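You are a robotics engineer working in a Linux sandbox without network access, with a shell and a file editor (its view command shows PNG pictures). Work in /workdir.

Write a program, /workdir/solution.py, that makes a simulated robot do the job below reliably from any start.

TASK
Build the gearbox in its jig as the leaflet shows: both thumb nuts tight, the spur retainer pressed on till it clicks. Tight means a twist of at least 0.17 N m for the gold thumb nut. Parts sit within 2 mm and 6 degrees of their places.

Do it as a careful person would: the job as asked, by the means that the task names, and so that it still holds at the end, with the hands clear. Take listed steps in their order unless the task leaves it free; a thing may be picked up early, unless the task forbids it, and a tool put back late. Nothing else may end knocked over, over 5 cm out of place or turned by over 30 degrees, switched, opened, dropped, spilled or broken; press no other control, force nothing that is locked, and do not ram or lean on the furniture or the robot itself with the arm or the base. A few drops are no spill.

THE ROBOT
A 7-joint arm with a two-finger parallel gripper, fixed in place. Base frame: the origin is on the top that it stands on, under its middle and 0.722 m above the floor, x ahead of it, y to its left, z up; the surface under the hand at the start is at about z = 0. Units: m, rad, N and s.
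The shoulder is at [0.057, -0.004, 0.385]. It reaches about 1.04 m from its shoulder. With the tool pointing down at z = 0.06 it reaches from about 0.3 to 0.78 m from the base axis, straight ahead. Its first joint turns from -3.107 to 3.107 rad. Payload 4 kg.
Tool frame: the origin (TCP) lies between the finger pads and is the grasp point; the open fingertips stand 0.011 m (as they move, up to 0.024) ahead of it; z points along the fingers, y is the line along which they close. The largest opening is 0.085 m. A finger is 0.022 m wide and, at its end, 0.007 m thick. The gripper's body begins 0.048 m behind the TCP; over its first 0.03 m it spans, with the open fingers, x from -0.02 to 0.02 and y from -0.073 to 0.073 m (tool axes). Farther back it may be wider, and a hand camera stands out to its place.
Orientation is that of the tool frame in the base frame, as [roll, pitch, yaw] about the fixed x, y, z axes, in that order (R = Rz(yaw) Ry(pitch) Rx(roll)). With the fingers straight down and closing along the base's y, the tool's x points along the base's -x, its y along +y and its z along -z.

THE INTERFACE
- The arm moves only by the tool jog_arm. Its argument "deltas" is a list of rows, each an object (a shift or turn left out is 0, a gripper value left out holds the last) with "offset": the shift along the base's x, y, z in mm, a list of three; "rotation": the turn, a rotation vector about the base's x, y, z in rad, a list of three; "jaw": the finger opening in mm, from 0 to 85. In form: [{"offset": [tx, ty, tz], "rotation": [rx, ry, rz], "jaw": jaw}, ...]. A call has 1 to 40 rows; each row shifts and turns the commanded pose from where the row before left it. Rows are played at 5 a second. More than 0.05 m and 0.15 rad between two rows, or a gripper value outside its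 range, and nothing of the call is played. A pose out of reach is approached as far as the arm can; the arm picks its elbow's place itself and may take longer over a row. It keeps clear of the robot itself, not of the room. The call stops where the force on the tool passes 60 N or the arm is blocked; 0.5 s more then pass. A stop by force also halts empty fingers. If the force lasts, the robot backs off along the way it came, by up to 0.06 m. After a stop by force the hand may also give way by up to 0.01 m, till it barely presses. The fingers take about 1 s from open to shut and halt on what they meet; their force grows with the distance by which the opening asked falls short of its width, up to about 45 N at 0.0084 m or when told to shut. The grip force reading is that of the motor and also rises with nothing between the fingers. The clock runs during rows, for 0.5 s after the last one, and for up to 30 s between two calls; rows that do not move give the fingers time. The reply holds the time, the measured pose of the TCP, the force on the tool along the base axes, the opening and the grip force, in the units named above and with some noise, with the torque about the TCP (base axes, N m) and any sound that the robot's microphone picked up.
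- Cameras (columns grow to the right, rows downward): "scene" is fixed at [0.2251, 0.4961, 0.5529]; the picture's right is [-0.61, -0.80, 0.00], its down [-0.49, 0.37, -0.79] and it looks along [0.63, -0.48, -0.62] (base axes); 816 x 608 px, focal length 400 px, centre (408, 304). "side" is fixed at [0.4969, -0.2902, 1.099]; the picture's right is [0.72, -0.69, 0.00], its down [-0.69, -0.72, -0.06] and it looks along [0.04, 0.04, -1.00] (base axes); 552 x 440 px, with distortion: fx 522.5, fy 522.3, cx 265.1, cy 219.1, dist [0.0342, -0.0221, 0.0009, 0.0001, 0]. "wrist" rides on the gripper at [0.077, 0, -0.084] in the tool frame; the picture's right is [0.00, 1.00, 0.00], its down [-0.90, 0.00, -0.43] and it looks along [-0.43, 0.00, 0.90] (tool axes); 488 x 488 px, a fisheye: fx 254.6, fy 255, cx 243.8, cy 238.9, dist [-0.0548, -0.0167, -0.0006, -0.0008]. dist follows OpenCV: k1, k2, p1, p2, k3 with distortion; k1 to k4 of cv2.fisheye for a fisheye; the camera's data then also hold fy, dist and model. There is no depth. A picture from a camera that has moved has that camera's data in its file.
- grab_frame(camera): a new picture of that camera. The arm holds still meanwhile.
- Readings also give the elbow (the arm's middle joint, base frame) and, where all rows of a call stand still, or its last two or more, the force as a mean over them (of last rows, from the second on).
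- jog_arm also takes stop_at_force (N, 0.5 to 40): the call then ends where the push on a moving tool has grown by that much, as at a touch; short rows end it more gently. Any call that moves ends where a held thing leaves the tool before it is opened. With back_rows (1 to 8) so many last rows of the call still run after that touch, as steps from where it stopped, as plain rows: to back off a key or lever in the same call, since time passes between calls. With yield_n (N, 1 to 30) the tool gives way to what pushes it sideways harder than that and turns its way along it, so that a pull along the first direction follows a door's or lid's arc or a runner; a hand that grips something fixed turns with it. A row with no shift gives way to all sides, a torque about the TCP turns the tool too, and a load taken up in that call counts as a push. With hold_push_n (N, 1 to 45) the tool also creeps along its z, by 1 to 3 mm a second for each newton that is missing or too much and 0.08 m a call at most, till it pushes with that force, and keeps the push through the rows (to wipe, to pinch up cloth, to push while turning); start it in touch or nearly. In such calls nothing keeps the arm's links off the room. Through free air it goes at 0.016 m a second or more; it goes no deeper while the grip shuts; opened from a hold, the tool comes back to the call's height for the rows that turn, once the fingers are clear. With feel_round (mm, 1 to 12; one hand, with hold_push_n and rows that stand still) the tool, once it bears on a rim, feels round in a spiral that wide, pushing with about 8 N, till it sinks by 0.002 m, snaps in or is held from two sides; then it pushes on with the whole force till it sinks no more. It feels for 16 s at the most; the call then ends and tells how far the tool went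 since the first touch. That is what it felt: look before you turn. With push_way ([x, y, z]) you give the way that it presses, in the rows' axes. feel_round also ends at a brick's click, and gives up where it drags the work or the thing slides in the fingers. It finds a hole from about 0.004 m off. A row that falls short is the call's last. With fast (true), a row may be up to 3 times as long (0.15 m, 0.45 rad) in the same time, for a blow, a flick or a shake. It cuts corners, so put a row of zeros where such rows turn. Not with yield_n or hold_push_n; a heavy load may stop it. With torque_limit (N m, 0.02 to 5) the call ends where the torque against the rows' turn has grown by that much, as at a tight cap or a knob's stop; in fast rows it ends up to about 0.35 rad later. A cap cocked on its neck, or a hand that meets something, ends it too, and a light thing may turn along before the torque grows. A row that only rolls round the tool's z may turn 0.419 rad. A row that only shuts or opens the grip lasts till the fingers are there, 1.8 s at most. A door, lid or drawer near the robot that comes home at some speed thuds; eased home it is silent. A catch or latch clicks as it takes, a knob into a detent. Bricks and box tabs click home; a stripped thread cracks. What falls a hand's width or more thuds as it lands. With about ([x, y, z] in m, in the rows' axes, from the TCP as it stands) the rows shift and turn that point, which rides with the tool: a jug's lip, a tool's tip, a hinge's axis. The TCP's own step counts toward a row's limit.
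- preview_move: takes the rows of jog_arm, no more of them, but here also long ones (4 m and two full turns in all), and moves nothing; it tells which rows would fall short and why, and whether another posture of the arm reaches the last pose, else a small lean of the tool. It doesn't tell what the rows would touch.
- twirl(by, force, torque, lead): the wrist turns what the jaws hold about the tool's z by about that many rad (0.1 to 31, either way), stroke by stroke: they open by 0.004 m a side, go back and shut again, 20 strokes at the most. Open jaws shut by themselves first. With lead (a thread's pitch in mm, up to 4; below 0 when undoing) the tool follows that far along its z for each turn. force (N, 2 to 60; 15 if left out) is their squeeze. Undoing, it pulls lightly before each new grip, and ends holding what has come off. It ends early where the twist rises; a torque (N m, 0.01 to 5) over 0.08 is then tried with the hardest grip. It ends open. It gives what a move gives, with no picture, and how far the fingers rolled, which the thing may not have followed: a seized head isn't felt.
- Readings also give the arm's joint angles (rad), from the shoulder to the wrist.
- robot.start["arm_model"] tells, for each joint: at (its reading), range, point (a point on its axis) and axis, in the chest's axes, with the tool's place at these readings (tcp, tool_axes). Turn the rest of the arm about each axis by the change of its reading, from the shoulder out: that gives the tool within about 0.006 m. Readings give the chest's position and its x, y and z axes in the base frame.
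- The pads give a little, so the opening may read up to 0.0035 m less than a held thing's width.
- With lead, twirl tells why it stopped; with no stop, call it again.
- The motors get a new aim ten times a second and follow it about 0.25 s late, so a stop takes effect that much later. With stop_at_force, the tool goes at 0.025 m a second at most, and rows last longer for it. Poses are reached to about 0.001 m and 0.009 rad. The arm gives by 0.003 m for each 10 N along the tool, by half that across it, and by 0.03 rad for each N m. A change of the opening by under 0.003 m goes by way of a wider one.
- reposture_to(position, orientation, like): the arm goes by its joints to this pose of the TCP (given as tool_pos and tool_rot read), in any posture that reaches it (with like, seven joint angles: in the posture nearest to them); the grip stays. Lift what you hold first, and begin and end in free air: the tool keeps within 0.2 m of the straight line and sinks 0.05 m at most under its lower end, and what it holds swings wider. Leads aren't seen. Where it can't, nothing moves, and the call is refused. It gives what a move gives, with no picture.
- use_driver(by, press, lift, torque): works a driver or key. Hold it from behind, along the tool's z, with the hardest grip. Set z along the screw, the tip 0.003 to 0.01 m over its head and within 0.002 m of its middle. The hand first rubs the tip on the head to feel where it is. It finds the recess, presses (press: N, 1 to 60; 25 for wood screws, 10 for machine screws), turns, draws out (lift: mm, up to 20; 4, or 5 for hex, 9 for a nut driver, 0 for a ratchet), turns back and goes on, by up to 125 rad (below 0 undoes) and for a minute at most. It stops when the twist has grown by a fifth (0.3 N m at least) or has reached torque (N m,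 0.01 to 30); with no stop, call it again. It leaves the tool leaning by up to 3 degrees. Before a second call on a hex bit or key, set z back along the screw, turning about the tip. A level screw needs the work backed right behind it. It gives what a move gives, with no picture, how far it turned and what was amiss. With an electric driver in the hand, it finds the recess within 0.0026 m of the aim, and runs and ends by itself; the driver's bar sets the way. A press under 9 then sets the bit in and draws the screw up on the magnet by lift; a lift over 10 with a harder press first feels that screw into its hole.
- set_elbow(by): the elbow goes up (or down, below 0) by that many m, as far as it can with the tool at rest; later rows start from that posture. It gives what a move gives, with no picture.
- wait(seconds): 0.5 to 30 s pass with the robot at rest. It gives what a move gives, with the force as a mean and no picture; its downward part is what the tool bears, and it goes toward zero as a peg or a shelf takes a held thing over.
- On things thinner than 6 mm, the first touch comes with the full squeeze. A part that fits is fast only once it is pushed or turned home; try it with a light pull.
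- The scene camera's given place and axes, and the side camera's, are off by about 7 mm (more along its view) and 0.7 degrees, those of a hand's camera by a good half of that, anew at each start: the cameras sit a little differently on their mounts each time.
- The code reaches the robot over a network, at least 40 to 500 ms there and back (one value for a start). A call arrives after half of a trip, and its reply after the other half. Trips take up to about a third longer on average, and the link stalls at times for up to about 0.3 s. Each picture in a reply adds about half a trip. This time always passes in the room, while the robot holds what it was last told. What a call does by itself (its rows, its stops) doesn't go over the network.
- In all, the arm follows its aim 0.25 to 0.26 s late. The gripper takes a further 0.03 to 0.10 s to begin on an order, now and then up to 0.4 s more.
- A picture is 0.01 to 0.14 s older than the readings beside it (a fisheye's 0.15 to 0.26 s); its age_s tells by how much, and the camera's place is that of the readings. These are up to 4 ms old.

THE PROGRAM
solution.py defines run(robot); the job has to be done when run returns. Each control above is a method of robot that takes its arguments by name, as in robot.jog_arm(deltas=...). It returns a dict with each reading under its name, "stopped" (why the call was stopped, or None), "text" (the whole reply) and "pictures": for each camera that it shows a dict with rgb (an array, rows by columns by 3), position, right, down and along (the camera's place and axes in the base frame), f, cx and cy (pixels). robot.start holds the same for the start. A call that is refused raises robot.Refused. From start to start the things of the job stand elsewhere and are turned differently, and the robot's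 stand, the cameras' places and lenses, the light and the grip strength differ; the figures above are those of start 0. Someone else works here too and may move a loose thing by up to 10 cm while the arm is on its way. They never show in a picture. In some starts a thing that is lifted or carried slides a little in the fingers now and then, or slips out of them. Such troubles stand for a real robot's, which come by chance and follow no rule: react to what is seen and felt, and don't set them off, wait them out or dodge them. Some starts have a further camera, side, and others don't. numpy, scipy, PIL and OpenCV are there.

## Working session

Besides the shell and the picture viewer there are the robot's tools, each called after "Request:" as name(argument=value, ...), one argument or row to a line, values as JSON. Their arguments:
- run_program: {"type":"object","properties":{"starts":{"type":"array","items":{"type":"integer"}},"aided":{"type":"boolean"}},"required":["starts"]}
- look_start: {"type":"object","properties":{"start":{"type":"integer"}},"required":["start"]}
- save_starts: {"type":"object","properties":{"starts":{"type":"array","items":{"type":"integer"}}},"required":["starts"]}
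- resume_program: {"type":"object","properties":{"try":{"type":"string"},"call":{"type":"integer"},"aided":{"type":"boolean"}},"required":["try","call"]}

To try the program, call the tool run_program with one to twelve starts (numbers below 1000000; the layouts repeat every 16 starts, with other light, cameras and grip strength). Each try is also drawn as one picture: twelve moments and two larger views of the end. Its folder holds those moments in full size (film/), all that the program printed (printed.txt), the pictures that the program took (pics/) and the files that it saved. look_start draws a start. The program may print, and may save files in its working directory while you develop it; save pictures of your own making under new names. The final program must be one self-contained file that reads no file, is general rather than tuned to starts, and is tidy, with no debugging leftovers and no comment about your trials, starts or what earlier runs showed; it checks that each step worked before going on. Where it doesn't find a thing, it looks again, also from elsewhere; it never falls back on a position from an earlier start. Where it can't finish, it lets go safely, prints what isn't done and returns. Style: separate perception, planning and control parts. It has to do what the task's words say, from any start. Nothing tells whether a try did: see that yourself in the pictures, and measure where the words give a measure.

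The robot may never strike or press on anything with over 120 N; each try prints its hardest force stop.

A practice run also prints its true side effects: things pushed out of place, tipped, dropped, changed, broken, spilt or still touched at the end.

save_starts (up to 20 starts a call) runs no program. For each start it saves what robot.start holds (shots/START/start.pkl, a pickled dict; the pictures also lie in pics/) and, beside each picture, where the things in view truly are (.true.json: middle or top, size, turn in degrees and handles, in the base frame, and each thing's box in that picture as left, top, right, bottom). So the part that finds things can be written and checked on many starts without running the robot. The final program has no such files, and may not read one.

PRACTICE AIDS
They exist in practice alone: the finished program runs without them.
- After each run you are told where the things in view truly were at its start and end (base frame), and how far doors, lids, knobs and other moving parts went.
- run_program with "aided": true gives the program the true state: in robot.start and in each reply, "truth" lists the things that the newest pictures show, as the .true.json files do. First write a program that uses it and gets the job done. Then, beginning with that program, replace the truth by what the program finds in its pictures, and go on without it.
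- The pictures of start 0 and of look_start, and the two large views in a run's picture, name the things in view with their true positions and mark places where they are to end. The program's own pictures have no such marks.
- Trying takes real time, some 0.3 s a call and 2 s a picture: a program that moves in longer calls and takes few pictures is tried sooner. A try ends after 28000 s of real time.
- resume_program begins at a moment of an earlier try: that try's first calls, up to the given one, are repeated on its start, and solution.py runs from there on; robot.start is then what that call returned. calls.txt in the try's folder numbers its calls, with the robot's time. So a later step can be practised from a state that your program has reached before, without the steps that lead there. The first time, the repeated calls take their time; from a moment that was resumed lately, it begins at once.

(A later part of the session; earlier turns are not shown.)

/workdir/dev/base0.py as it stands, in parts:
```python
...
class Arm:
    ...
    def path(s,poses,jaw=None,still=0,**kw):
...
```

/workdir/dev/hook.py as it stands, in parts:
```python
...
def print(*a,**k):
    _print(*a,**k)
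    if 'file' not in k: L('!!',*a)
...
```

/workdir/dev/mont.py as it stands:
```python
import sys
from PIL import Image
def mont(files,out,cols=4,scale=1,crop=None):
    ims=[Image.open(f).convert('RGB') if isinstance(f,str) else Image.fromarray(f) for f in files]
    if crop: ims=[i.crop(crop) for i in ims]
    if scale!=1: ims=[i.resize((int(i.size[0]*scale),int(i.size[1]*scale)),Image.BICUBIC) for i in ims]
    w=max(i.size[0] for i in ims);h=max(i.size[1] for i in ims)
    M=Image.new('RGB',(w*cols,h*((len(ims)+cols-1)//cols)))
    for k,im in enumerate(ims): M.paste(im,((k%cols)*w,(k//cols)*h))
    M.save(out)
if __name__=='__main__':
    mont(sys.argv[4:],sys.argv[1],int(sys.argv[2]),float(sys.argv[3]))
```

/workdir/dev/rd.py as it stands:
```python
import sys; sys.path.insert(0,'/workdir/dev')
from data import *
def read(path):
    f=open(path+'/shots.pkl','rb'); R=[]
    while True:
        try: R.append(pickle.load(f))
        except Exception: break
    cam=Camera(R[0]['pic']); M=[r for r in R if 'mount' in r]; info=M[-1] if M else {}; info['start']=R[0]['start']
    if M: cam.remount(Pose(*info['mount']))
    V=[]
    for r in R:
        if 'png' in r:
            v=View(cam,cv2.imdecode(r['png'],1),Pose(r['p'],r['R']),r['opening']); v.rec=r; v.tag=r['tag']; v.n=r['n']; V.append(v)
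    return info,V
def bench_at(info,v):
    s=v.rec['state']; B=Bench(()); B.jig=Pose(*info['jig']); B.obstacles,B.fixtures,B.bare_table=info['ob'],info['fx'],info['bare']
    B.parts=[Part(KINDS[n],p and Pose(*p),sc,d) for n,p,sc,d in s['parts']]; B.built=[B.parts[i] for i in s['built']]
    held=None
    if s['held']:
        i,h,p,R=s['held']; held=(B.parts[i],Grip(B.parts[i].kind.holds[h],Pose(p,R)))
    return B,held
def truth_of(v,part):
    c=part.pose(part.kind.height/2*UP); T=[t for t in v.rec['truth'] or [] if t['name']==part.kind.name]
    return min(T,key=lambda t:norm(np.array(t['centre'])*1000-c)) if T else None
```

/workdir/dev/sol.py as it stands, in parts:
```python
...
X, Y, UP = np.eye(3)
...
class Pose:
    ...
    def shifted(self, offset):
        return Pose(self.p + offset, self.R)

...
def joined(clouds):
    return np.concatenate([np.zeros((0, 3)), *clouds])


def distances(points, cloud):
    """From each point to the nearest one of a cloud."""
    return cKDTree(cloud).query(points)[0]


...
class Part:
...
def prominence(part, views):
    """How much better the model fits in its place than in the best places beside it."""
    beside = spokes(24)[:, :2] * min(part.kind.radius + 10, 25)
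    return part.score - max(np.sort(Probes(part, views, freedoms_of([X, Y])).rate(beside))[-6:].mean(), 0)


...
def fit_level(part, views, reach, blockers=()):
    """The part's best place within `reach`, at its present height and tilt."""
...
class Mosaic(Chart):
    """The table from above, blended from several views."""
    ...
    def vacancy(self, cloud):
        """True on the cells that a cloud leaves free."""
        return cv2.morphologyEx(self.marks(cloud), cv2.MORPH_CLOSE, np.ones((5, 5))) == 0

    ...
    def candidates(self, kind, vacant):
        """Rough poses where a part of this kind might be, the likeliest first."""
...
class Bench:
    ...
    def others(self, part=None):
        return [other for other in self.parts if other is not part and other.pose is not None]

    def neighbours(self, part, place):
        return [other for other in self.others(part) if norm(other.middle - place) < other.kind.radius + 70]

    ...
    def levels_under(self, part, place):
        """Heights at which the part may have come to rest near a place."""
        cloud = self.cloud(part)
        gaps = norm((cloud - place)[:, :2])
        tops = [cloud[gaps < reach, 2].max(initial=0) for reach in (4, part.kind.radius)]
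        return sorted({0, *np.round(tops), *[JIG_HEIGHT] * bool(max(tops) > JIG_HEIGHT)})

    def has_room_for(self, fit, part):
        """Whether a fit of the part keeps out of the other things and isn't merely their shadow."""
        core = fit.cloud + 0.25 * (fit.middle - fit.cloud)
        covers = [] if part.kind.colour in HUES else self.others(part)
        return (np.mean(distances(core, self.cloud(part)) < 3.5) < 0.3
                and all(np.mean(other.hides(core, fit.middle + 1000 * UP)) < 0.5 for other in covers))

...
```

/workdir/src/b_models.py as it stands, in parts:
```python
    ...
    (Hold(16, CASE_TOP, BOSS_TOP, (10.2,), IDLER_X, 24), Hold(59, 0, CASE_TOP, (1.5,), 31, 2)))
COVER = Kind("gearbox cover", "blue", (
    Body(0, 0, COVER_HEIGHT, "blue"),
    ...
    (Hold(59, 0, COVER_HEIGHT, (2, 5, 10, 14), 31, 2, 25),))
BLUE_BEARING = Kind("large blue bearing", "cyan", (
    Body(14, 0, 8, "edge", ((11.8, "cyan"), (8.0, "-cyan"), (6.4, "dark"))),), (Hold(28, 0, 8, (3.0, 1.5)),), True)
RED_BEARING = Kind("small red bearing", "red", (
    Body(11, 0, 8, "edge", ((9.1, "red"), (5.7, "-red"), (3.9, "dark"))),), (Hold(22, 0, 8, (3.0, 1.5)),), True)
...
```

```bash
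cd /workdir && sed -n 1,200p dev/data.py | grep -n "^def " ; cat > tmp/t72.py <<'EOF'
import sys; sys.path.insert(0,'/workdir/dev')
from rd import *
info,V=read('runs/018_start66')
for v in V[84:104]: print(v.n,'%.0f'%v.rec['t'],v.tag[:18],v.tool.p.round(),end='; ')
print()
W=V[46:48]; B,_=bench_at(info,W[0]); B.gearbox=B.jig
part=[p for p in B.parts if p.kind is RED_BEARING and p.disturbed][0]; c=np.array([512,-276,16.])
M=Mosaic(W,B.obstacles,np.array([464.7,-262.7,4]),240)
loose=[o.cloud for o in B.others(part) if o not in B.built]; vac=M.vacancy(joined([B.obstacles,*loose]))
C=M.candidates(RED_BEARING,vac); print([p.p.round() for p in C]); print(B.levels_under(part,C[0].p))
for z in B.levels_under(part,C[0].p):
    f=fit_level(Part(RED_BEARING,C[0].shifted(z*UP)),W,12); print(z,f.score,f.middle,B.has_room_for(f,part),prominence(f,W))
print(distances(c,B.obstacles),distances(c,B.fixtures),[(o.kind.name,distances(c,o.cloud).round()) for o in B.neighbours(part,c)])
cv2.imwrite('tmp/a.png',np.vstack([np.hstack([V[i].rgb for i in r]) for r in ((46,47,93),(94,95,96))])[...,::-1])
EOF
python3 tmp/t72.py
```

```text
5:def load(path):
11:def crop(v,P,half,scale):
16:def overlay(v,parts,half,size,centre=None):
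84 544 map_heights<inspec [165. 215. 305.]; 85 546 map_heights<inspec [204. 208. 304.]; 86 550 map_heights<inspec [123. 204. 393.]; 87 552 map_heights<inspec [163. 198. 393.]; 88 558 inspect<search<bui [175. 141. 163.]; 89 562 inspect<search<bui [155. 150. 163.]; 90 574 sweeps<search<buil [ -46. -455.  309.]; 91 578 sweeps<search<buil [ 191. -449.  308.]; 92 581 sweeps<search<buil [ 395. -326.  309.]; 93 584 sweeps<search<buil [ 512. -118.  309.]; 94 588 sweeps<search<buil [591. 140. 312.]; 95 608 sweeps<search<buil [219. 448. 309.]; 96 612 sweeps<search<buil [ -8. 491. 309.]; 97 629 inspect<search<bui [135. 275.  54.]; 98 641 inspect<search<bui [ 78. 236. 156.]; 99 646 inspect<search<bui [ 36. 289. 110.]; 100 650 map_heights<inspec [328. 413. 313.]; 101 653 map_heights<inspec [360. 391. 314.]; 102 673 map_heights<inspec [254. 503. 275.]; 103 675 map_heights<inspec [289. 522. 275.]; 
[array([ 517., -275.,    0.]), array([ 313., -383.,    0.])]
[0, np.float64(12.0)]
0 0.3432359047862354 [ 514.71 -276.38    4.  ] True 0.22710417076585032
12.0 0.6676700456773969 [ 511.61 -275.97   16.  ] False 0.5624489642621335Traceback (most recent call last):
  File "/workdir/tmp/t72.py", line 13, in <module>
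    print(distances(c,B.obstacles),distances(c,B.fixtures),[(o.kind.name,distances(c,o.cloud).round()) for o in B.neighbours(part,c)])
                                                                         ^^^^^^^^^^^^^^^^^^^^^^^^^^
AttributeError: 'float' object has no attribute 'round'
```

View /workdir/tmp/a.png

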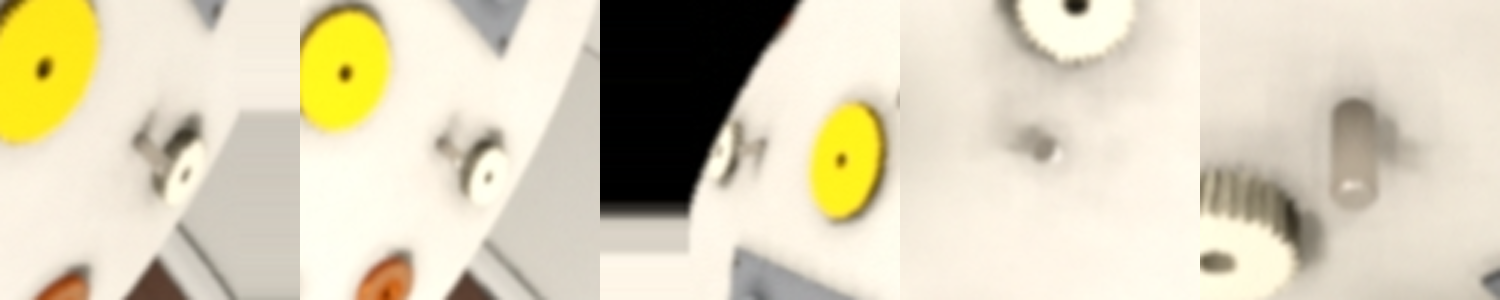

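```bash
cd /workdir && cat > tmp/t72.py <<'EOF'
import sys; sys.path.insert(0,'/workdir/dev')
from rd import *
info,V=read('runs/018_start66')
F=sorted(glob.glob('runs/018_start66/film/*'))
print(F)
a=np.hstack([V[i].rgb for i in (94,100,102)])[...,::-1]
b=np.hstack([cv2.imread(F[i]) for i in (5,6)]); b=cv2.resize(b,(a.shape[1],int(b.shape[0]*a.shape[1]/b.shape[1])))
cv2.imwrite('tmp/a.png',np.vstack([a,b]))
EOF
python3 tmp/t72.py | cut -c1-400
```

```text
['runs/018_start66/film/00_0s.png', 'runs/018_start66/film/01_28s.png', 'runs/018_start66/film/02_70s.png', 'runs/018_start66/film/03_134s.png', 'runs/018_start66/film/04_189s.png', 'runs/018_start66/film/05_242s.png', 'runs/018_start66/film/06_338s.png', 'runs/018_start66/film/07_423s.png', 'runs/018_start66/film/08_581s.png', 'runs/018_start66/film/09_751s.png', 'runs/018_start66/film/10_1000s.p
```

View /workdir/tmp/a.png

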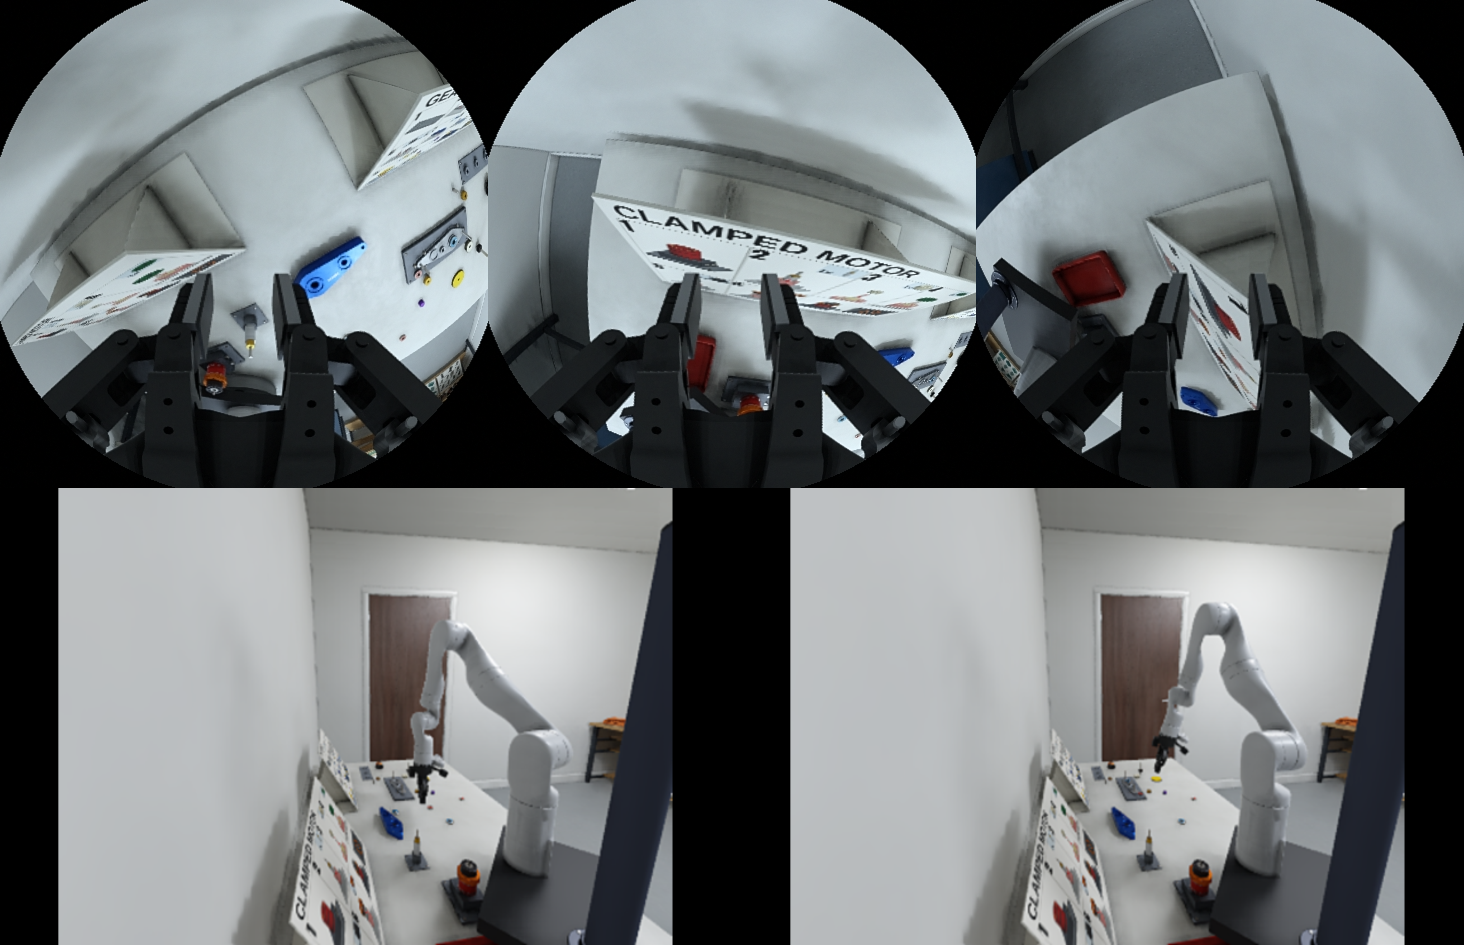

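```bash
cd /workdir && awk '/===== 1 /,/===== 3 /' runs/018_start73/log.txt | grep -v "was refused" | sed -E 's/([0-9]\.[0-9]{3})[0-9]+/\1/g; s/it found no way there; nothing moved//; s/large blue bearing/BB/g' | cut -c1-175 | head -75
```

```text
 308.0 ===== 1 BB call 174 cpu 104
 308.0  plan  direct True w 28 lean 0 tip 3.0 q [ 1.2  0.9  0.   2.2 -0.   0.1 -1.4]
 313.1   refit #40 confirm True BB s0.52 at [180.5 323.4   4. ] tilt 0 ERR [ 0.5 -0.6  0. ] ttilt 0
 324.9   grasp True 28 False 27.9 25.9 F [-0.1 -0.1  0.6]
 326.3   >> reposture_to stopped: the held thing left the tool F [-0.3, -0.7, -0.2]
 326.3   SLID reposture_to t 328.8 [-45.9  -3.9  28.3] tilt 25 open 0.0
 328.8 !! BB: it slipped out of the fingers
 338.2  inspect #42 BB False guess [237.8 274.7   4. ] 0.00 | BB s0.12 at [254.1 262.7  26. ] tilt 90 ERR [-5.9  6.7  5. ] ttilt 25
 368.1  inspect #46 BB False guess [180.2 323.1   4. ] 0.43 | BB s0.01 at [190.3 331.9   4. ] tilt 0 ERR [-69.7  75.9 -17. ] ttilt 25
 374.8  inspect #48 BB False guess [196.1 318.7  14. ] 0.12 | BB s0.01 at [198.9 327.5   4. ] tilt 0 ERR [-61.1  71.5 -17. ] ttilt 25
 389.0  inspect #50 BB False guess [ 524.2 -122.4   14. ] 0.09 | BB s0.11 at [ 542.3 -132.2   14. ] tilt 90 ERR [ 282.3 -388.2   -7. ] ttilt 25
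 473.8  inspect #64 BB True guess [260.3 256.4  21.4] 0.43 | BB s0.63 at [260.4 256.3  21.4] tilt 23 ERR [0.4 0.3 0.4] ttilt 25
 473.8  plan  direct False w 28 lean 0 tip 3.0 q [ 1.3  0.9  0.   2.4 -1.1 -0.4 -0.9]
 486.1   refit #65 confirm True BB s0.59 at [260.3 255.7  21.4] tilt 23 ERR [ 0.3 -0.3  0.4] ttilt 25
 497.8   grasp True 28 False 27.5 25.7 F [ 0.1 -0.   0.1]
 499.1   REFUSED reposture_to [0.255, 0.265, 0.17] 
 499.1   REFUSED reposture_to [0.418, 0.238, 0.191] 
 499.1   REFUSED reposture_to [0.250, 0.259, 0.218] 
 499.1   REFUSED reposture_to [0.418, 0.238, 0.281] 
 499.1   REFUSED reposture_to [0.296, 0.322, 0.33] 
 505.7   touch [ 0.6 -2.2 42. ] F [ 0.5  0.8 -0.5]
 519.2  inspect #67 BB True guess [261.3 255.6   4. ] 0.00 | BB s0.62 at [259.6 256.2  20.8] tilt 24 ERR [-0.4  0.2 -0.2] ttilt 24
 519.2  plan  direct False w 28 lean 0 tip 3.0 q [ 1.3  0.9  0.   2.4 -1.2 -0.5 -1.3]
 529.5   refit #68 confirm True BB s0.57 at [259.5 256.   20.8] tilt 24 ERR [-0.5 -0.  -0.2] ttilt 24
 538.5   grasp True 28 False 27.6 25.8 F [0.1 0.1 0.4]
 540.0   REFUSED reposture_to [0.254, 0.266, 0.17] 
 540.0   REFUSED reposture_to [0.418, 0.238, 0.281] 
 540.0   REFUSED reposture_to [0.296, 0.322, 0.33] 
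 540.0   REFUSED reposture_to [0.249, 0.258, 0.306] 
 540.0   REFUSED reposture_to [0.282, 0.332, 0.33] 
 546.9   touch [ 0.   0.2 41. ] F [-0.1  0.3  0.1]
 560.4  inspect #70 BB True guess [259.5 256.6   4. ] 0.00 | BB s0.62 at [258.  256.5  20.6] tilt 21 ERR [ 0.   0.5 -0.4] ttilt 22
 560.4  plan  direct False w 28 lean 0 tip 3.0 q [ 1.3  0.9  0.   2.4 -1.2 -0.4 -1.7]
 572.4   refit #71 confirm True BB s0.72 at [257.9 256.2  20.6] tilt 21 ERR [-0.1  0.2 -0.4] ttilt 22
 581.4   grasp True 28 False 27.4 26.4 F [0.  0.1 1.2]
 582.8   REFUSED reposture_to [0.256, 0.264, 0.17] 
 582.8   REFUSED reposture_to [0.418, 0.237, 0.282] 
 582.8   REFUSED reposture_to [0.298, 0.321, 0.33] 
 582.8   REFUSED reposture_to [0.250, 0.256, 0.155] 
 582.8   REFUSED reposture_to [0.250, 0.256, 0.185] 
 589.7   touch [-1.   0.6 42.8] F [ 0.6 -0.4  0.3]
 601.5  inspect #73 BB True guess [259.4 255.3   4. ] 0.00 | BB s0.59 at [257.9 256.   20.5] tilt 23 ERR [-0.1  0.  -0.5] ttilt 22
 601.5  plan  direct False w 28 lean 0 tip 3.0 q [ 1.3  0.9  0.   2.4 -1.1 -0.4 -1.4]
 611.7   refit #74 confirm True BB s0.65 at [257.7 255.5  20.5] tilt 23 ERR [-0.3 -0.5 -0.5] ttilt 22
 620.8   grasp True 28 False 27.0 25.5 F [ 0.1 -0.2  0.2]
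 620.8   SLID jog_arm t 622.2 [-7.6 21.2 33.2] tilt 57 open 19.3
 622.2   >> reposture_to stopped: the held thing left the tool F [-0.6, -0.5, 0.8]
 622.2   SLID reposture_to t 623.4 [-5.1 18.4  9.1] tilt 31 open 0.0
 623.4 !! BB: it slipped out of the fingers
 638.3  inspect #76 BB True guess [259.5 256.7   4. ] 0.00 | BB s0.55 at [236.4 251.4  10.6] tilt 31 ERR [0.4 0.4 0.6] ttilt 31
 638.3  plan  direct False w 28 lean 30 tip 3.0 q [ 1.   0.9  0.   2.3 -0.  -0.1 -1. ]
 648.9   refit #77 confirm True BB s0.64 at [236.5 251.2  10.6] tilt 31 ERR [0.5 0.2 0.6] ttilt 31
 661.9   grasp True 28 False 27.1 25.8 F [-0.3 -0.   1.5]
 661.9   SLID jog_arm t 663.3 [1.5 8.8 2.1] tilt 25 open 7.4
 663.3 !! BB: it slipped out of the fingers
 673.7  inspect #79 BB False guess [238.5 250.3   4. ] 0.00 | BB s0.10 at [222.4 253.7  26. ] tilt 90 ERR [ 17.4 -21.3  22. ] ttilt 180
 693.2  inspect #83 BB True guess [205.2 274.2   4. ] 0.53 | BB s0.65 at [205.4 274.9   4. ] tilt 0 ERR [ 0.4 -0.1  0. ] ttilt 180
 693.2  plan  direct True w 28 lean 0 tip 3.0 q [ 1.1  0.9  0.   2.3 -0.  -0.  -1.7]
 699.3   refit #84 confirm True BB s0.61 at [205.5 274.7   4. ] tilt 0 ERR [ 0.5 -0.3  0. ] ttilt 180
 709.4   grasp True 28 False 27.5 25.9 F [0.1 0.1 0.3]
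 722.9   touch [-0.   0.7  3.6] F [0.4 0.  0.4]
 729.8   gearbox #86 True 2 s0.50 play [-0.8 -0.3]  ERR [-0.3  0.8 -0.5] ttilt 0 dyaw 0.2
 729.8   refit #86 check_seated True BB s0.67 at [295.2 227.3  25. ] tilt 0 ERR [0.2 0.3 0. ] ttilt 180
 729.8 ===== 2 small red bearing call 429 cpu 177
 729.8  plan  direct True w 22 lean 0 tip 3.0 q [ 1.   1.1  0.   1.5 -0.   0.6 -1.7]
 735.8   refit #87 confirm True small red bearing s0.63 at [357.3 464.8   4. ] tilt 0 ERR [ 0.3 -0.2  0. ] ttilt 0
 745.3   grasp True 22 False 22.0 26.1 F [0.1 0.2 0.3]
 758.0   SLID jog_arm t 759.0 [ 0.8 -1.   8.6] tilt 0 open 12.9
 759.0   >> jog_arm stopped in row 2: the held thing left the tool F [-0.1, 0.6, -0.2]
 760.0 !! small red bearing: it slipped out of the fingers
 772.1  inspect #89 small red bearing True guess [294.  293.3   4. ] 0.00 | small red bearing s0.69 at [294.8 293.5  25. ] tilt 0 ERR [-0.2  0.5  0. ] ttilt 0
 779.2   gearbox #91 True 2 s0.44 play [-1.  -0.2]  ERR [-0.1  1.  -0.5] ttilt 0 dyaw 0.1
 792.4   touch [ 1.2 -1.6  3.9] F [ 0.2 -0.5  0.5]
 794.9   press 9.0 {} [296.1 292.2  52.9] F [-0.2 -1.5  8.9] open 0.1
 796.3 ===== 3 idler pin call 479 cpu 181
```

```bash
cd /workdir && for s in 76 79; do awk '/===== 3 /,0' runs/018_start$s/log.txt | sed -E 's/([0-9]\.[0-9]{3})[0-9]+/\1/g; s/idler pin//g; s/ +/ /g' | cut -c1-160 | head -42; echo; done
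```

```text
 538.0 ===== 3 call 296 cpu 138
 538.0 plan direct True w 8 lean 0 tip 14.0 q [-1.4 1. 0. 1.7 -0. 0.5 1. ]
 545.2 refit #66 confirm True s0.47 at [ 140.6 -487.3 10.7] tilt 0 ERR [-1.4 0.7 -0.3] ttilt 0
 552.9 grasp True 8 False 7.9 39.6 F [-0.3 -0.1 -0.1]
 555.1 SLID jog_arm t 556.3 [-4.2 -0.1 35. ] tilt 11 open 20.2
 556.3 !! FORCED DROP at [-38.3 -36.2 37.3]
 556.3 !! : forced
 587.4 inspect #69 False guess [ 149.8 -494.8 11. ] 0.00 | s0.20 at [ 155.8 -504.3 10.7] tilt 0 ERR [-5.2 3.7 -5.3] ttilt 90
 635.0 inspect #74 True guess [ 233.5 -638.3 24.3] 0.27 | s0.28 at [ 236.1 -645.1 22.7] tilt 0 ERR [ 75.1 -137.1 6.7] ttilt 90
 662.8 inspect #77 False guess [ 344.8 -655.3 11.1] 0.18 | s-0.16 at [ 329.9 -673.5 10.7] tilt 0 ERR [ 168.9 -165.5 -5.3] ttilt 90
 678.6 inspect #80 False guess [ 152.9 -641.7 19.9] 0.16 | s0.26 at [ 153.6 -646.4 22.7] tilt 0 ERR [ -7.4 -138.4 6.7] ttilt 90
 718.6 inspect #82 False guess [ 216. -337.6 3.8] 0.27 | s0.04 at [ 237.7 -321.8 10.7] tilt 0 ERR [ 76.7 186.2 -5.3] ttilt 90
 732.0 inspect #84 False guess [ 142.1 -487.9 11. ] 0.25 | s-0.19 at [ 150.1 -498.6 10.7] tilt 0 ERR [-10.9 9.4 -5.3] ttilt 90
 742.7 inspect #86 False guess [ 216.9 -341.3 11. ] 0.23 | s0.02 at [ 238.4 -356.1 10.7] tilt 0 ERR [ 77.4 151.9 -5.3] ttilt 90
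 852.4 inspect #101 True guess [ 289.7 -105.3 3.8] 0.13 | s0.31 at [290.7 -99.6 3.8] tilt 90 ERR [129.7 408.4 -12.2] ttilt 90
 885.4 inspect #104 True guess [ 306.6 -837.6 3.8] 0.12 | s0.32 at [ 311.3 -837.2 3.8] tilt 90 ERR [ 150.3 -329.2 -12.2] ttilt 90
 913.0 inspect #107 True guess [ 239.5 -105.7 3.8] 0.12 | s0.33 at [ 239. -105.2 3.8] tilt 90 ERR [ 78. 402.8 -12.2] ttilt 90
 913.0 !! : there is no room to take hold of it
 951.5 inspect #110 True guess [ 238.9 -104.9 3.8] 0.00 | s0.35 at [ 240.7 -105.1 3.8] tilt 90 ERR [ 79.7 402.9 -12.2] ttilt 90
 951.5 !! : there is no room to take hold of it
 990.9 inspect #113 True guess [ 240.6 -104.8 3.8] 0.00 | s0.32 at [ 239. -105.5 3.8] tilt 90 ERR [ 78. 402.5 -12.2] ttilt 90
 990.9 !! : there is no room to take hold of it
1042.9 inspect #117 False guess [ 84.3 -326. 11. ] 0.48 | s0.03 at [ 95. -317. 10.7] tilt 0 ERR [-66. 191. -5.3] ttilt 90
1065.8 inspect #120 True guess [ 238.7 -112. 11. ] 0.30 | s0.30 at [ 239.8 -104.5 3.8] tilt 90 ERR [ 78.8 403.5 -12.2] ttilt 90
1094.6 inspect #123 True guess [239.2 -63.4 10.1] 0.20 | s0.28 at [240. -65.1 3.8] tilt 90 ERR [ 79. 442.9 -12.2] ttilt 90
1146.5 inspect #126 True guess [ 289.7 -105.3 3.8] 0.13 | s0.31 at [290.4 -99.6 3.8] tilt 90 ERR [129.4 408.4 -12.2] ttilt 90
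1163.0 inspect #128 True guess [ 306.6 -837.6 3.8] 0.12 | s0.40 at [ 295.2 -832.7 10. ] tilt 47 ERR [ 134.2 -324.7 -6. ] ttilt 90
1163.0 plan direct False w 8 lean 0 tip 9.5 q [-1.5 1.5 0. 0.7 -1.1 0.6 -1.6]
1167.9 refit #129 confirm True s0.36 at [ 290.8 -828.4 10. ] tilt 47 ERR [ 129.8 -320.4 -6. ] ttilt 90
1177.9 grasp False 8 False 0.0 28.9 F [ 0.1 0.1 -0.1]
1180.5 !! : the fingers did not get hold of it
1201.0 inspect #132 True guess [ 295. -832.6 10.2] 0.00 | s0.29 at [ 311.6 -837.9 3.8] tilt 90 ERR [ 150.6 -329.9 -12.2] ttilt 90
1201.0 plan OTHER idler gear direct False w 31 lean 30 tip 2.0 q [-1.4 1.4 0. 0.6 -0.4 0.6 0.7]
1225.2 refit #133 confirm True idler gear s0.60 at [ 256.3 -823.5 6. ] tilt 0 ERR [ 0.3 0.5 -0. ] ttilt 0
1233.6 grasp True 31 False 30.9 40.2 F [-0.1 0.1 0.3]
1248.6 touch [0.3 0.5 8.3] F [-0.1 0.4 0.6]
1251.2 !! : there is no room to take hold of it
1294.8 inspect #136 True guess [ 311.9 -837.9 3.8] 0.00 | s0.33 at [ 311.4 -836.5 3.8] tilt 90 ERR [ 150.4 -328.5 -12.2] ttilt 90
1294.8 !! : there is no room to take hold of it
1338.5 inspect #140 True guess [ 319.7 -742.2 23. ] 0.35 | s0.44 at [ 324.1 -738.1 22.7] tilt 0 ERR [ 163.1 -230.1 6.7] ttilt 90
1338.5 plan direct True w 8 lean 10 tip 9.5 q [-1.2 1.5 0. 0.3 -0. 1.2 0.2]
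1347.7 refit #141 confirm True s0.74 at [ 328.1 -743.4 22.7] tilt 0 ERR [ 167.1 -235.4 6.7] ttilt 90

 421.5 ===== 3 call 211 cpu 109
 421.5 plan direct True w 8 lean 0 tip 9.5 q [-0.5 0.9 0. 2. -0. 0.3 -1.4]
 427.9 refit #46 confirm True s0.55 at [ 429. -184.2 10.7] tilt 0 ERR [ 0. -0.2 -0.3] ttilt 0
 437.2 grasp True 8 False 7.6 42.8 F [-0.1 0.1 0.2]
 440.0 SLID jog_arm t 442.4 [19.2 6.9 43.4] tilt 90 open 19.8
 442.4 !! FORCED DROP at [-10.4 -8.8 36.7]
 442.4 !! : forced
 459.4 inspect #48 False guess [ 485.3 -160.7 11. ] 0.00 | s-0.02 at [ 486.2 -150. 10.7] tilt 0
 493.2 inspect #52 True guess [ 501.7 -335.3 9.9] 0.49 | s0.41 at [ 500.7 -337.3 8.9] tilt 20 ERR [ -29.3 -183.3 -7.1] ttilt 90
 493.2 plan direct False w 8 lean 0 tip 9.5 q [-0.8 1. 0. 1.6 -0.8 0.5 -1.2]
 499.4 refit #53 confirm True s0.39 at [ 497.2 -338.8 8.9] tilt 20 ERR [ -32.8 -184.8 -7.1] ttilt 90
 505.5 creep False [-0.8 -0.6 4. ] F [-0.1 -0.4 1.3]
 506.9 !! : the hand met something on the way
 533.2 inspect #56 True guess [ 500.6 -337.4 9.2] 0.00 | s0.37 at [ 503.5 -336.7 10.7] tilt 0
 533.2 plan direct True w 8 lean 0 tip 9.5 q [-0.6 1.1 0. 1.4 -0. 0.7 2.1]
 538.3 refit #57 confirm True s0.52 at [ 504.1 -330.2 10.7] tilt 0 ERR [ -25.9 -176.2 -5.3] ttilt 90
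 549.4 grasp False 8 False 0.1 34.3 F [0. 0.1 0.2]
 552.5 !! : the fingers did not get hold of it
 571.2 inspect #59 True guess [ 504.1 -330.2 11. ] 0.00 | s0.45 at [ 503.7 -335.9 10.7] tilt 0 ERR [ -26.3 -181.9 -5.3] ttilt 90
 571.2 plan direct True w 8 lean 0 tip 9.5 q [-0.6 1.1 0. 1.4 -0. 0.7 -2.1]
 575.7 refit #60 confirm True s0.44 at [ 498.3 -339.2 10.7] tilt 0 ERR [ -31.7 -185.2 -5.3] ttilt 90
 584.4 grasp False 8 False 0.0 34.6 F [-0. -0.1 0.1]
 587.3 !! : the fingers did not get hold of it
 621.7 inspect #64 True guess [ 618.7 -181.4 23. ] 0.11 | s0.52 at [ 611.9 -170.8 3.8] tilt 90 ERR [ 81.9 -16.8 -12.2] ttilt 90
 621.7 plan OTHER differential gear direct False w 12 lean 20 tip 24.0 q [-0.5 1.4 0. 0.6 -0.3 1.4 -2.2]
 647.0 refit #65 confirm True differential gear s0.52 at [ 669.9 -218.3 21.8] tilt 24 ERR [-0.1 -0.3 0.8] ttilt 24
 656.2 grasp True 12 False 11.7 42.5 F [ 0.3 0. -0.1]
 669.3 touch [ 0.5 -0.2 8.7] F [-1.3 -0.1 0.7]
 672.4 !! : there is no room to take hold of it
 710.5 inspect #68 False guess [ 611.9 -171.1 3.8] 0.00 | s0.17 at [ 616.4 -178.3 31.7] tilt 0 ERR [ 86.4 -24.3 15.7] ttilt 90
 752.4 inspect #73 True guess [ 504.1 -336.1 10. ] 0.43 | s0.27 at [ 511.4 -336.5 11.6] tilt 62
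 791.0 inspect #76 True guess [ 774.4 -186.1 24. ] 0.29 | s0.35 at [ 785.6 -185.8 22.7] tilt 0
 813.3 inspect #78 True guess [ 735.4 -147.3 24. ] 0.27 | s0.43 at [ 744.5 -145.5 23.7] tilt 0
 813.3 plan direct True w 8 lean 0 tip 9.5 q [-0.2 1.3 0. 0.6 -0. 1.2 -2.1]
 821.2 refit #79 confirm True s0.52 at [ 745.2 -146.3 23.7] tilt 0 ERR [215.2 7.7 7.7] ttilt 90
 833.7 grasp False 8 False 0.2 34.6 F [-0. 0.1 -0. ]
 836.8 !! : the fingers did not get hold of it
 844.4 inspect #81 True guess [ 745.2 -146.3 24. ] 0.00 | s0.43 at [ 745.7 -145.6 22.7] tilt 0
 844.4 plan direct True w 8 lean 0 tip 9.5 q [-0.2 1.4 0. 0.6 -0. 1.2 -2.1]
 849.5 refit #82 confirm True s0.60 at [ 739.6 -152.7 22.7] tilt 0 ERR [209.6 1.3 6.7] ttilt 90
 859.4 grasp False 8 False 0.2 34.9 F [ 0.3 -0.2 0.3]
 862.5 !! : the fingers did not get hold of it
```

```bash
cd /workdir && awk '/===== 7 /,0' runs/018_start70/log.txt | sed -E 's/([0-9]\.[0-9]{3})[0-9]+/\1/g; s/gearbox cover//g; s/ +/ /g' | cut -c1-170 | head -40; grep -B4 -A2 REFUSED runs/018_start72/log.txt | cut -c1-170; grep -n -E " (497|499|505)\.[0-9] s" runs/018_start73/calls.txt
```

```text
 969.0 ===== 7 call 474 cpu 319
 969.0 plan direct True w 59 lean 10 tip 2.0 q [-1.1 0.9 0. 2.3 -0. 0.1 -0.1]
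 981.4 refit #93 confirm True s0.61 at [ 184.2 -263.4 15.5] tilt 0 ERR [ 0.2 -0.4 -0.5] ttilt 0 dyaw -0.2
 991.1 grasp True 59 False 58.9 42.2 F [ 0.1 -0.2 0.5]
 993.7 SLID jog_arm t 996.6 [ 68.9 -122.6 91.6] tilt 180 open 71.2
 996.6 !! FORCED DROP at [-26.5 2.6 91.1]
 996.6 !! : forced
1011.2 inspect #95 False guess [ 190.5 -363.8 13.5] 0.00 | s0.07 at [ 189.1 -355. 27.5] tilt 0 ERR [-140.9 119. 11.5] ttilt 180 dyaw 31.1
1031.6 inspect #99 True guess [ 333.6 -476.3 13.5] 0.30 | s0.41 at [ 331.1 -474.6 17.7] tilt 3 ERR [ 1.1 -0.6 1.7] ttilt 180 dyaw 0.6
1031.6 plan direct False w 59 lean 0 tip 2.0 q [-1. 1. 0. 1.6 -0.1 0.5 -0.7]
1039.6 refit #100 confirm True s0.44 at [ 330.6 -475.1 17.7] tilt 3 ERR [ 0.6 -1.1 1.7] ttilt 180 dyaw 0.5
1051.3 grasp True 59 False 59.0 42.0 F [-0. -0.1 0.1]
1052.7 SLID reposture_to t 1055.1 [0.3 0.2 1.6] tilt 179 open 59.0
1056.2 held #101 swing 2 s0.17 [0.5 0.5 2.6] ttilt 179 dyaw 0.2
1063.9 touch [ 0.7 0.3 11. ] F [-0.4 -0.4 -1.7]
1073.4 inspect #103 True guess [ 275.6 -274.5 13.5] 0.00 | s0.41 at [ 275.2 -274.3 18.1] tilt 3 ERR [ 0.2 -0.3 2.1] ttilt 180 dyaw -0.0
1073.4 plan direct False w 59 lean 0 tip 2.0 q [-0.8 0.9 0. 2.3 -0. -0.1 -1.3]
1079.3 refit #104 confirm True s0.47 at [ 275.3 -274.4 18.1] tilt 3 ERR [ 0.3 -0.4 2.1] ttilt 180 dyaw -0.1
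1088.5 grasp True 59 False 59.1 42.0 F [0.1 0. 0.1]
1088.5 SLID jog_arm t 1090.0 [ 0.2 -0.1 2.2] tilt 177 open 59.1
1092.1 held #105 swing 0 s0.38 [-0.1 -0.3 1.7] ttilt 180 dyaw -0.0
1099.0 touch [-0.2 0.2 9.9] F [ 0.2 0.8 -1.3]
1108.4 inspect #107 True guess [ 274.8 -274.4 13.5] 0.00 | s0.41 at [ 275.6 -274.6 17.9] tilt 3 ERR [ 0.6 -0.6 1.9] ttilt 180 dyaw -0.3
1108.4 plan direct False w 59 lean 0 tip 2.0 q [-0.8 0.9 0. 2.3 -0. -0.1 -1.3]
1115.4 refit #108 confirm True s0.45 at [ 275.7 -274.3 17.9] tilt 3 ERR [ 0.7 -0.3 1.9] ttilt 180 dyaw -0.4
1125.5 grasp True 59 False 58.7 42.5 F [-0.2 0.1 0.2]
1125.5 SLID jog_arm t 1126.9 [ 0.8 -0.1 1.6] tilt 178 open 58.7
1129.0 held #109 swing 0 s0.41 [0.1 0.3 1.7] ttilt 179 dyaw 0.0
1136.2 touch [-0.9 -0.3 9.3] F [-1.3 0.6 0.8]
1145.0 inspect #111 True guess [ 274.1 -275. 13.5] 0.00 | s0.41 at [ 274.5 -275.6 18. ] tilt 4 ERR [ 0.5 -0.6 2. ] ttilt 180 dyaw -0.0
1145.0 plan direct False w 59 lean 0 tip 2.0 q [-0.9 0.9 0. 2.3 0.3 -0.1 -1.5]
1153.0 refit #112 confirm True s0.47 at [ 274.7 -275.7 18. ] tilt 4 ERR [ 0.7 -0.7 2. ] ttilt 180 dyaw -0.0
1164.4 grasp True 59 False 58.8 42.2 F [ 0.2 -0.1 0.1]
1164.4 SLID jog_arm t 1165.8 [-0. 0.1 1.8] tilt 176 open 58.8
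1170.0 held #113 swing 2 s0.19 [0.9 0.8 2.5] ttilt 180 dyaw 0.8
1177.3 touch [-0.3 0.1 10. ] F [ 0.5 -0.6 -1.4]
1186.8 inspect #115 True guess [ 274.5 -274.7 13.5] 0.00 | s0.41 at [ 274.7 -275.3 18. ] tilt 4 ERR [ 0.7 -0.3 2. ] ttilt 180 dyaw -0.3
1186.8 plan direct False w 59 lean 0 tip 2.0 q [-0.8 0.9 0. 2.3 0.2 -0.1 -1.5]
1196.9 refit #116 confirm True s0.45 at [ 274.8 -275. 18. ] tilt 4 ERR [ 0.8 -0. 2. ] ttilt 180 dyaw -0.3
1207.1 grasp True 59 False 58.9 42.3 F [ 0.1 0.1 -0.1]
 575.1  inspect #65 idler pin True guess [498.3 273.8   3.8] 0.21 | idler pin s0.50 at [498.3 274.5   3.8] tilt 90 ERR [ 0.3 -0.5 -0.2] ttilt 90
 575.1  plan  direct False w 8 lean 60 tip 1.5 q [ 0.3  1.   0.   2.   1.3 -0.5  2.8]
 593.1   refit #66 confirm True idler pin s0.53 at [498.5 275.3   3.8] tilt 90 ERR [ 0.5  0.3 -0.2] ttilt 90
 605.1   grasp True 8 False 7.9 23.7 F [ 0.2 -0.1  0.4]
 606.5   REFUSED reposture_to [0.5977635405598072, 0.1293627132324942, 0.08767962947199401] it found no way there; nothing moved
 606.5 !! idler pin: reposture_to was refused: it found no way there; nothing moved
 623.9   touch [ 0.6 -0.1  8.3] F [-0.3 -0.7  0.8]
278:278 497.8 s jog_arm
279:279 499.1 s jog_arm
280:280 505.7 s jog_arm
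```

```bash
cd /workdir && cat > tmp/t73.py <<'EOF'
import sys; sys.path.insert(0,'/workdir/dev')
from rd import *
info,V=read('runs/018_start70'); last=None
for v in V[92:]:
    s=[(t['name'][-5:],t['centre'],t['tilt']) for t in v.rec['truth'] if t['name'] in('top shaft',)]
    if s and s!=last: print(v.n,round(v.rec['t']),s); last=s
cv2.imwrite('tmp/a.png',np.hstack([V[i].rgb for i in (93,98,99)])[...,::-1])
EOF
python3 tmp/t73.py;  awk '/===== 7 /,0' runs/018_start70/log.txt | sed -E 's/([0-9]\.[0-9]{3})[0-9]+/\1/g; s/gearbox cover//g; s/ +/ /g' | cut -c1-150 | tail -32 | head -20
```

```text
92 969 [('shaft', [0.195, -0.457, 0.052], 0)]
94 1003 [('shaft', [0.247, -0.446, 0.017], 116)]
1425.6 inspect #139 True guess [ 275.9 -273.9 13.5] 0.00 | s0.41 at [ 275.7 -274.1 18.1] tilt 4 ERR [-0.3 -0.1 2.1] ttilt 180 dyaw 0.4
1425.6 plan direct False w 59 lean 0 tip 2.0 q [-0.8 0.9 0. 2.3 0.2 -0.1 -1.5]
1435.4 refit #140 confirm True s0.45 at [ 276.1 -273.9 18.1] tilt 4 ERR [0.1 0.1 2.1] ttilt 180 dyaw 0.4
1443.0 grasp True 59 False 58.7 42.4 F [-0. 0.3 0.2]
1444.5 SLID reposture_to t 1448.0 [-0.3 0.1 1.9] tilt 180 open 58.7
1449.1 held #141 swing 0 s0.26 [-0.1 -0.3 1.9] ttilt 180 dyaw 0.9
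1456.2 touch [-0.2 -0.5 9.5] F [ 1.3 0. -0.2]
1465.7 inspect #143 True guess [ 274.7 -275.1 13.5] 0.00 | s0.41 at [ 274.9 -275.4 18. ] tilt 3 ERR [-0.1 -0.4 2. ] ttilt 180 dyaw 0.4
1465.7 plan direct True w 59 lean 0 tip 2.0 q [-0.8 0.9 0. 2.3 -0. -0.1 1.9]
1481.2 refit #144 confirm True s0.31 at [ 275.1 -274.9 18. ] tilt 3 ERR [0.1 0.1 2. ] ttilt 180 dyaw 0.6
1493.1 grasp True 59 False 58.8 42.2 F [0.1 0.1 0.1]
1493.1 SLID jog_arm t 1494.5 [-1.1 0.3 2.3] tilt 178 open 58.8
1503.6 held #145 swing 0 s0.21 [ 0.5 -0.9 1.3] ttilt 180 dyaw 0.3
1517.7 touch [ 0. -0.1 24.6] F [ 0.2 -0.8 -0.2]
1517.7 >> jog_arm the tool went since the first touch: [0.000, -0.002, -0.000] / stopped in row 10: it sank and bears again, or is held from two sides
1526.4 press 9.0 {'feel_round': 3} [ 194.2 -524. 63.7] F [ 0.7 -0.4 6.5] open 58.8
1529.0 touch [-0.1 -0.2 24.5] F [ 0.6 0.8 -1. ]
1540.0 gearbox #147 False 2 s0.21 play [-2.6 -2.4] ERR [-2.5 3.7 -0.5] ttilt 0 dyaw 1.8
1540.0 !! : the gearbox does not look as it should
1546.9 inspect #149 True guess [ 194.4 -491.8 34.5] 0.00 | s0.44 at [ 194.7 -491.4 60.5] tilt 0 ERR [-0.3 0.6 4.5] ttilt 180 dyaw 0.4
```

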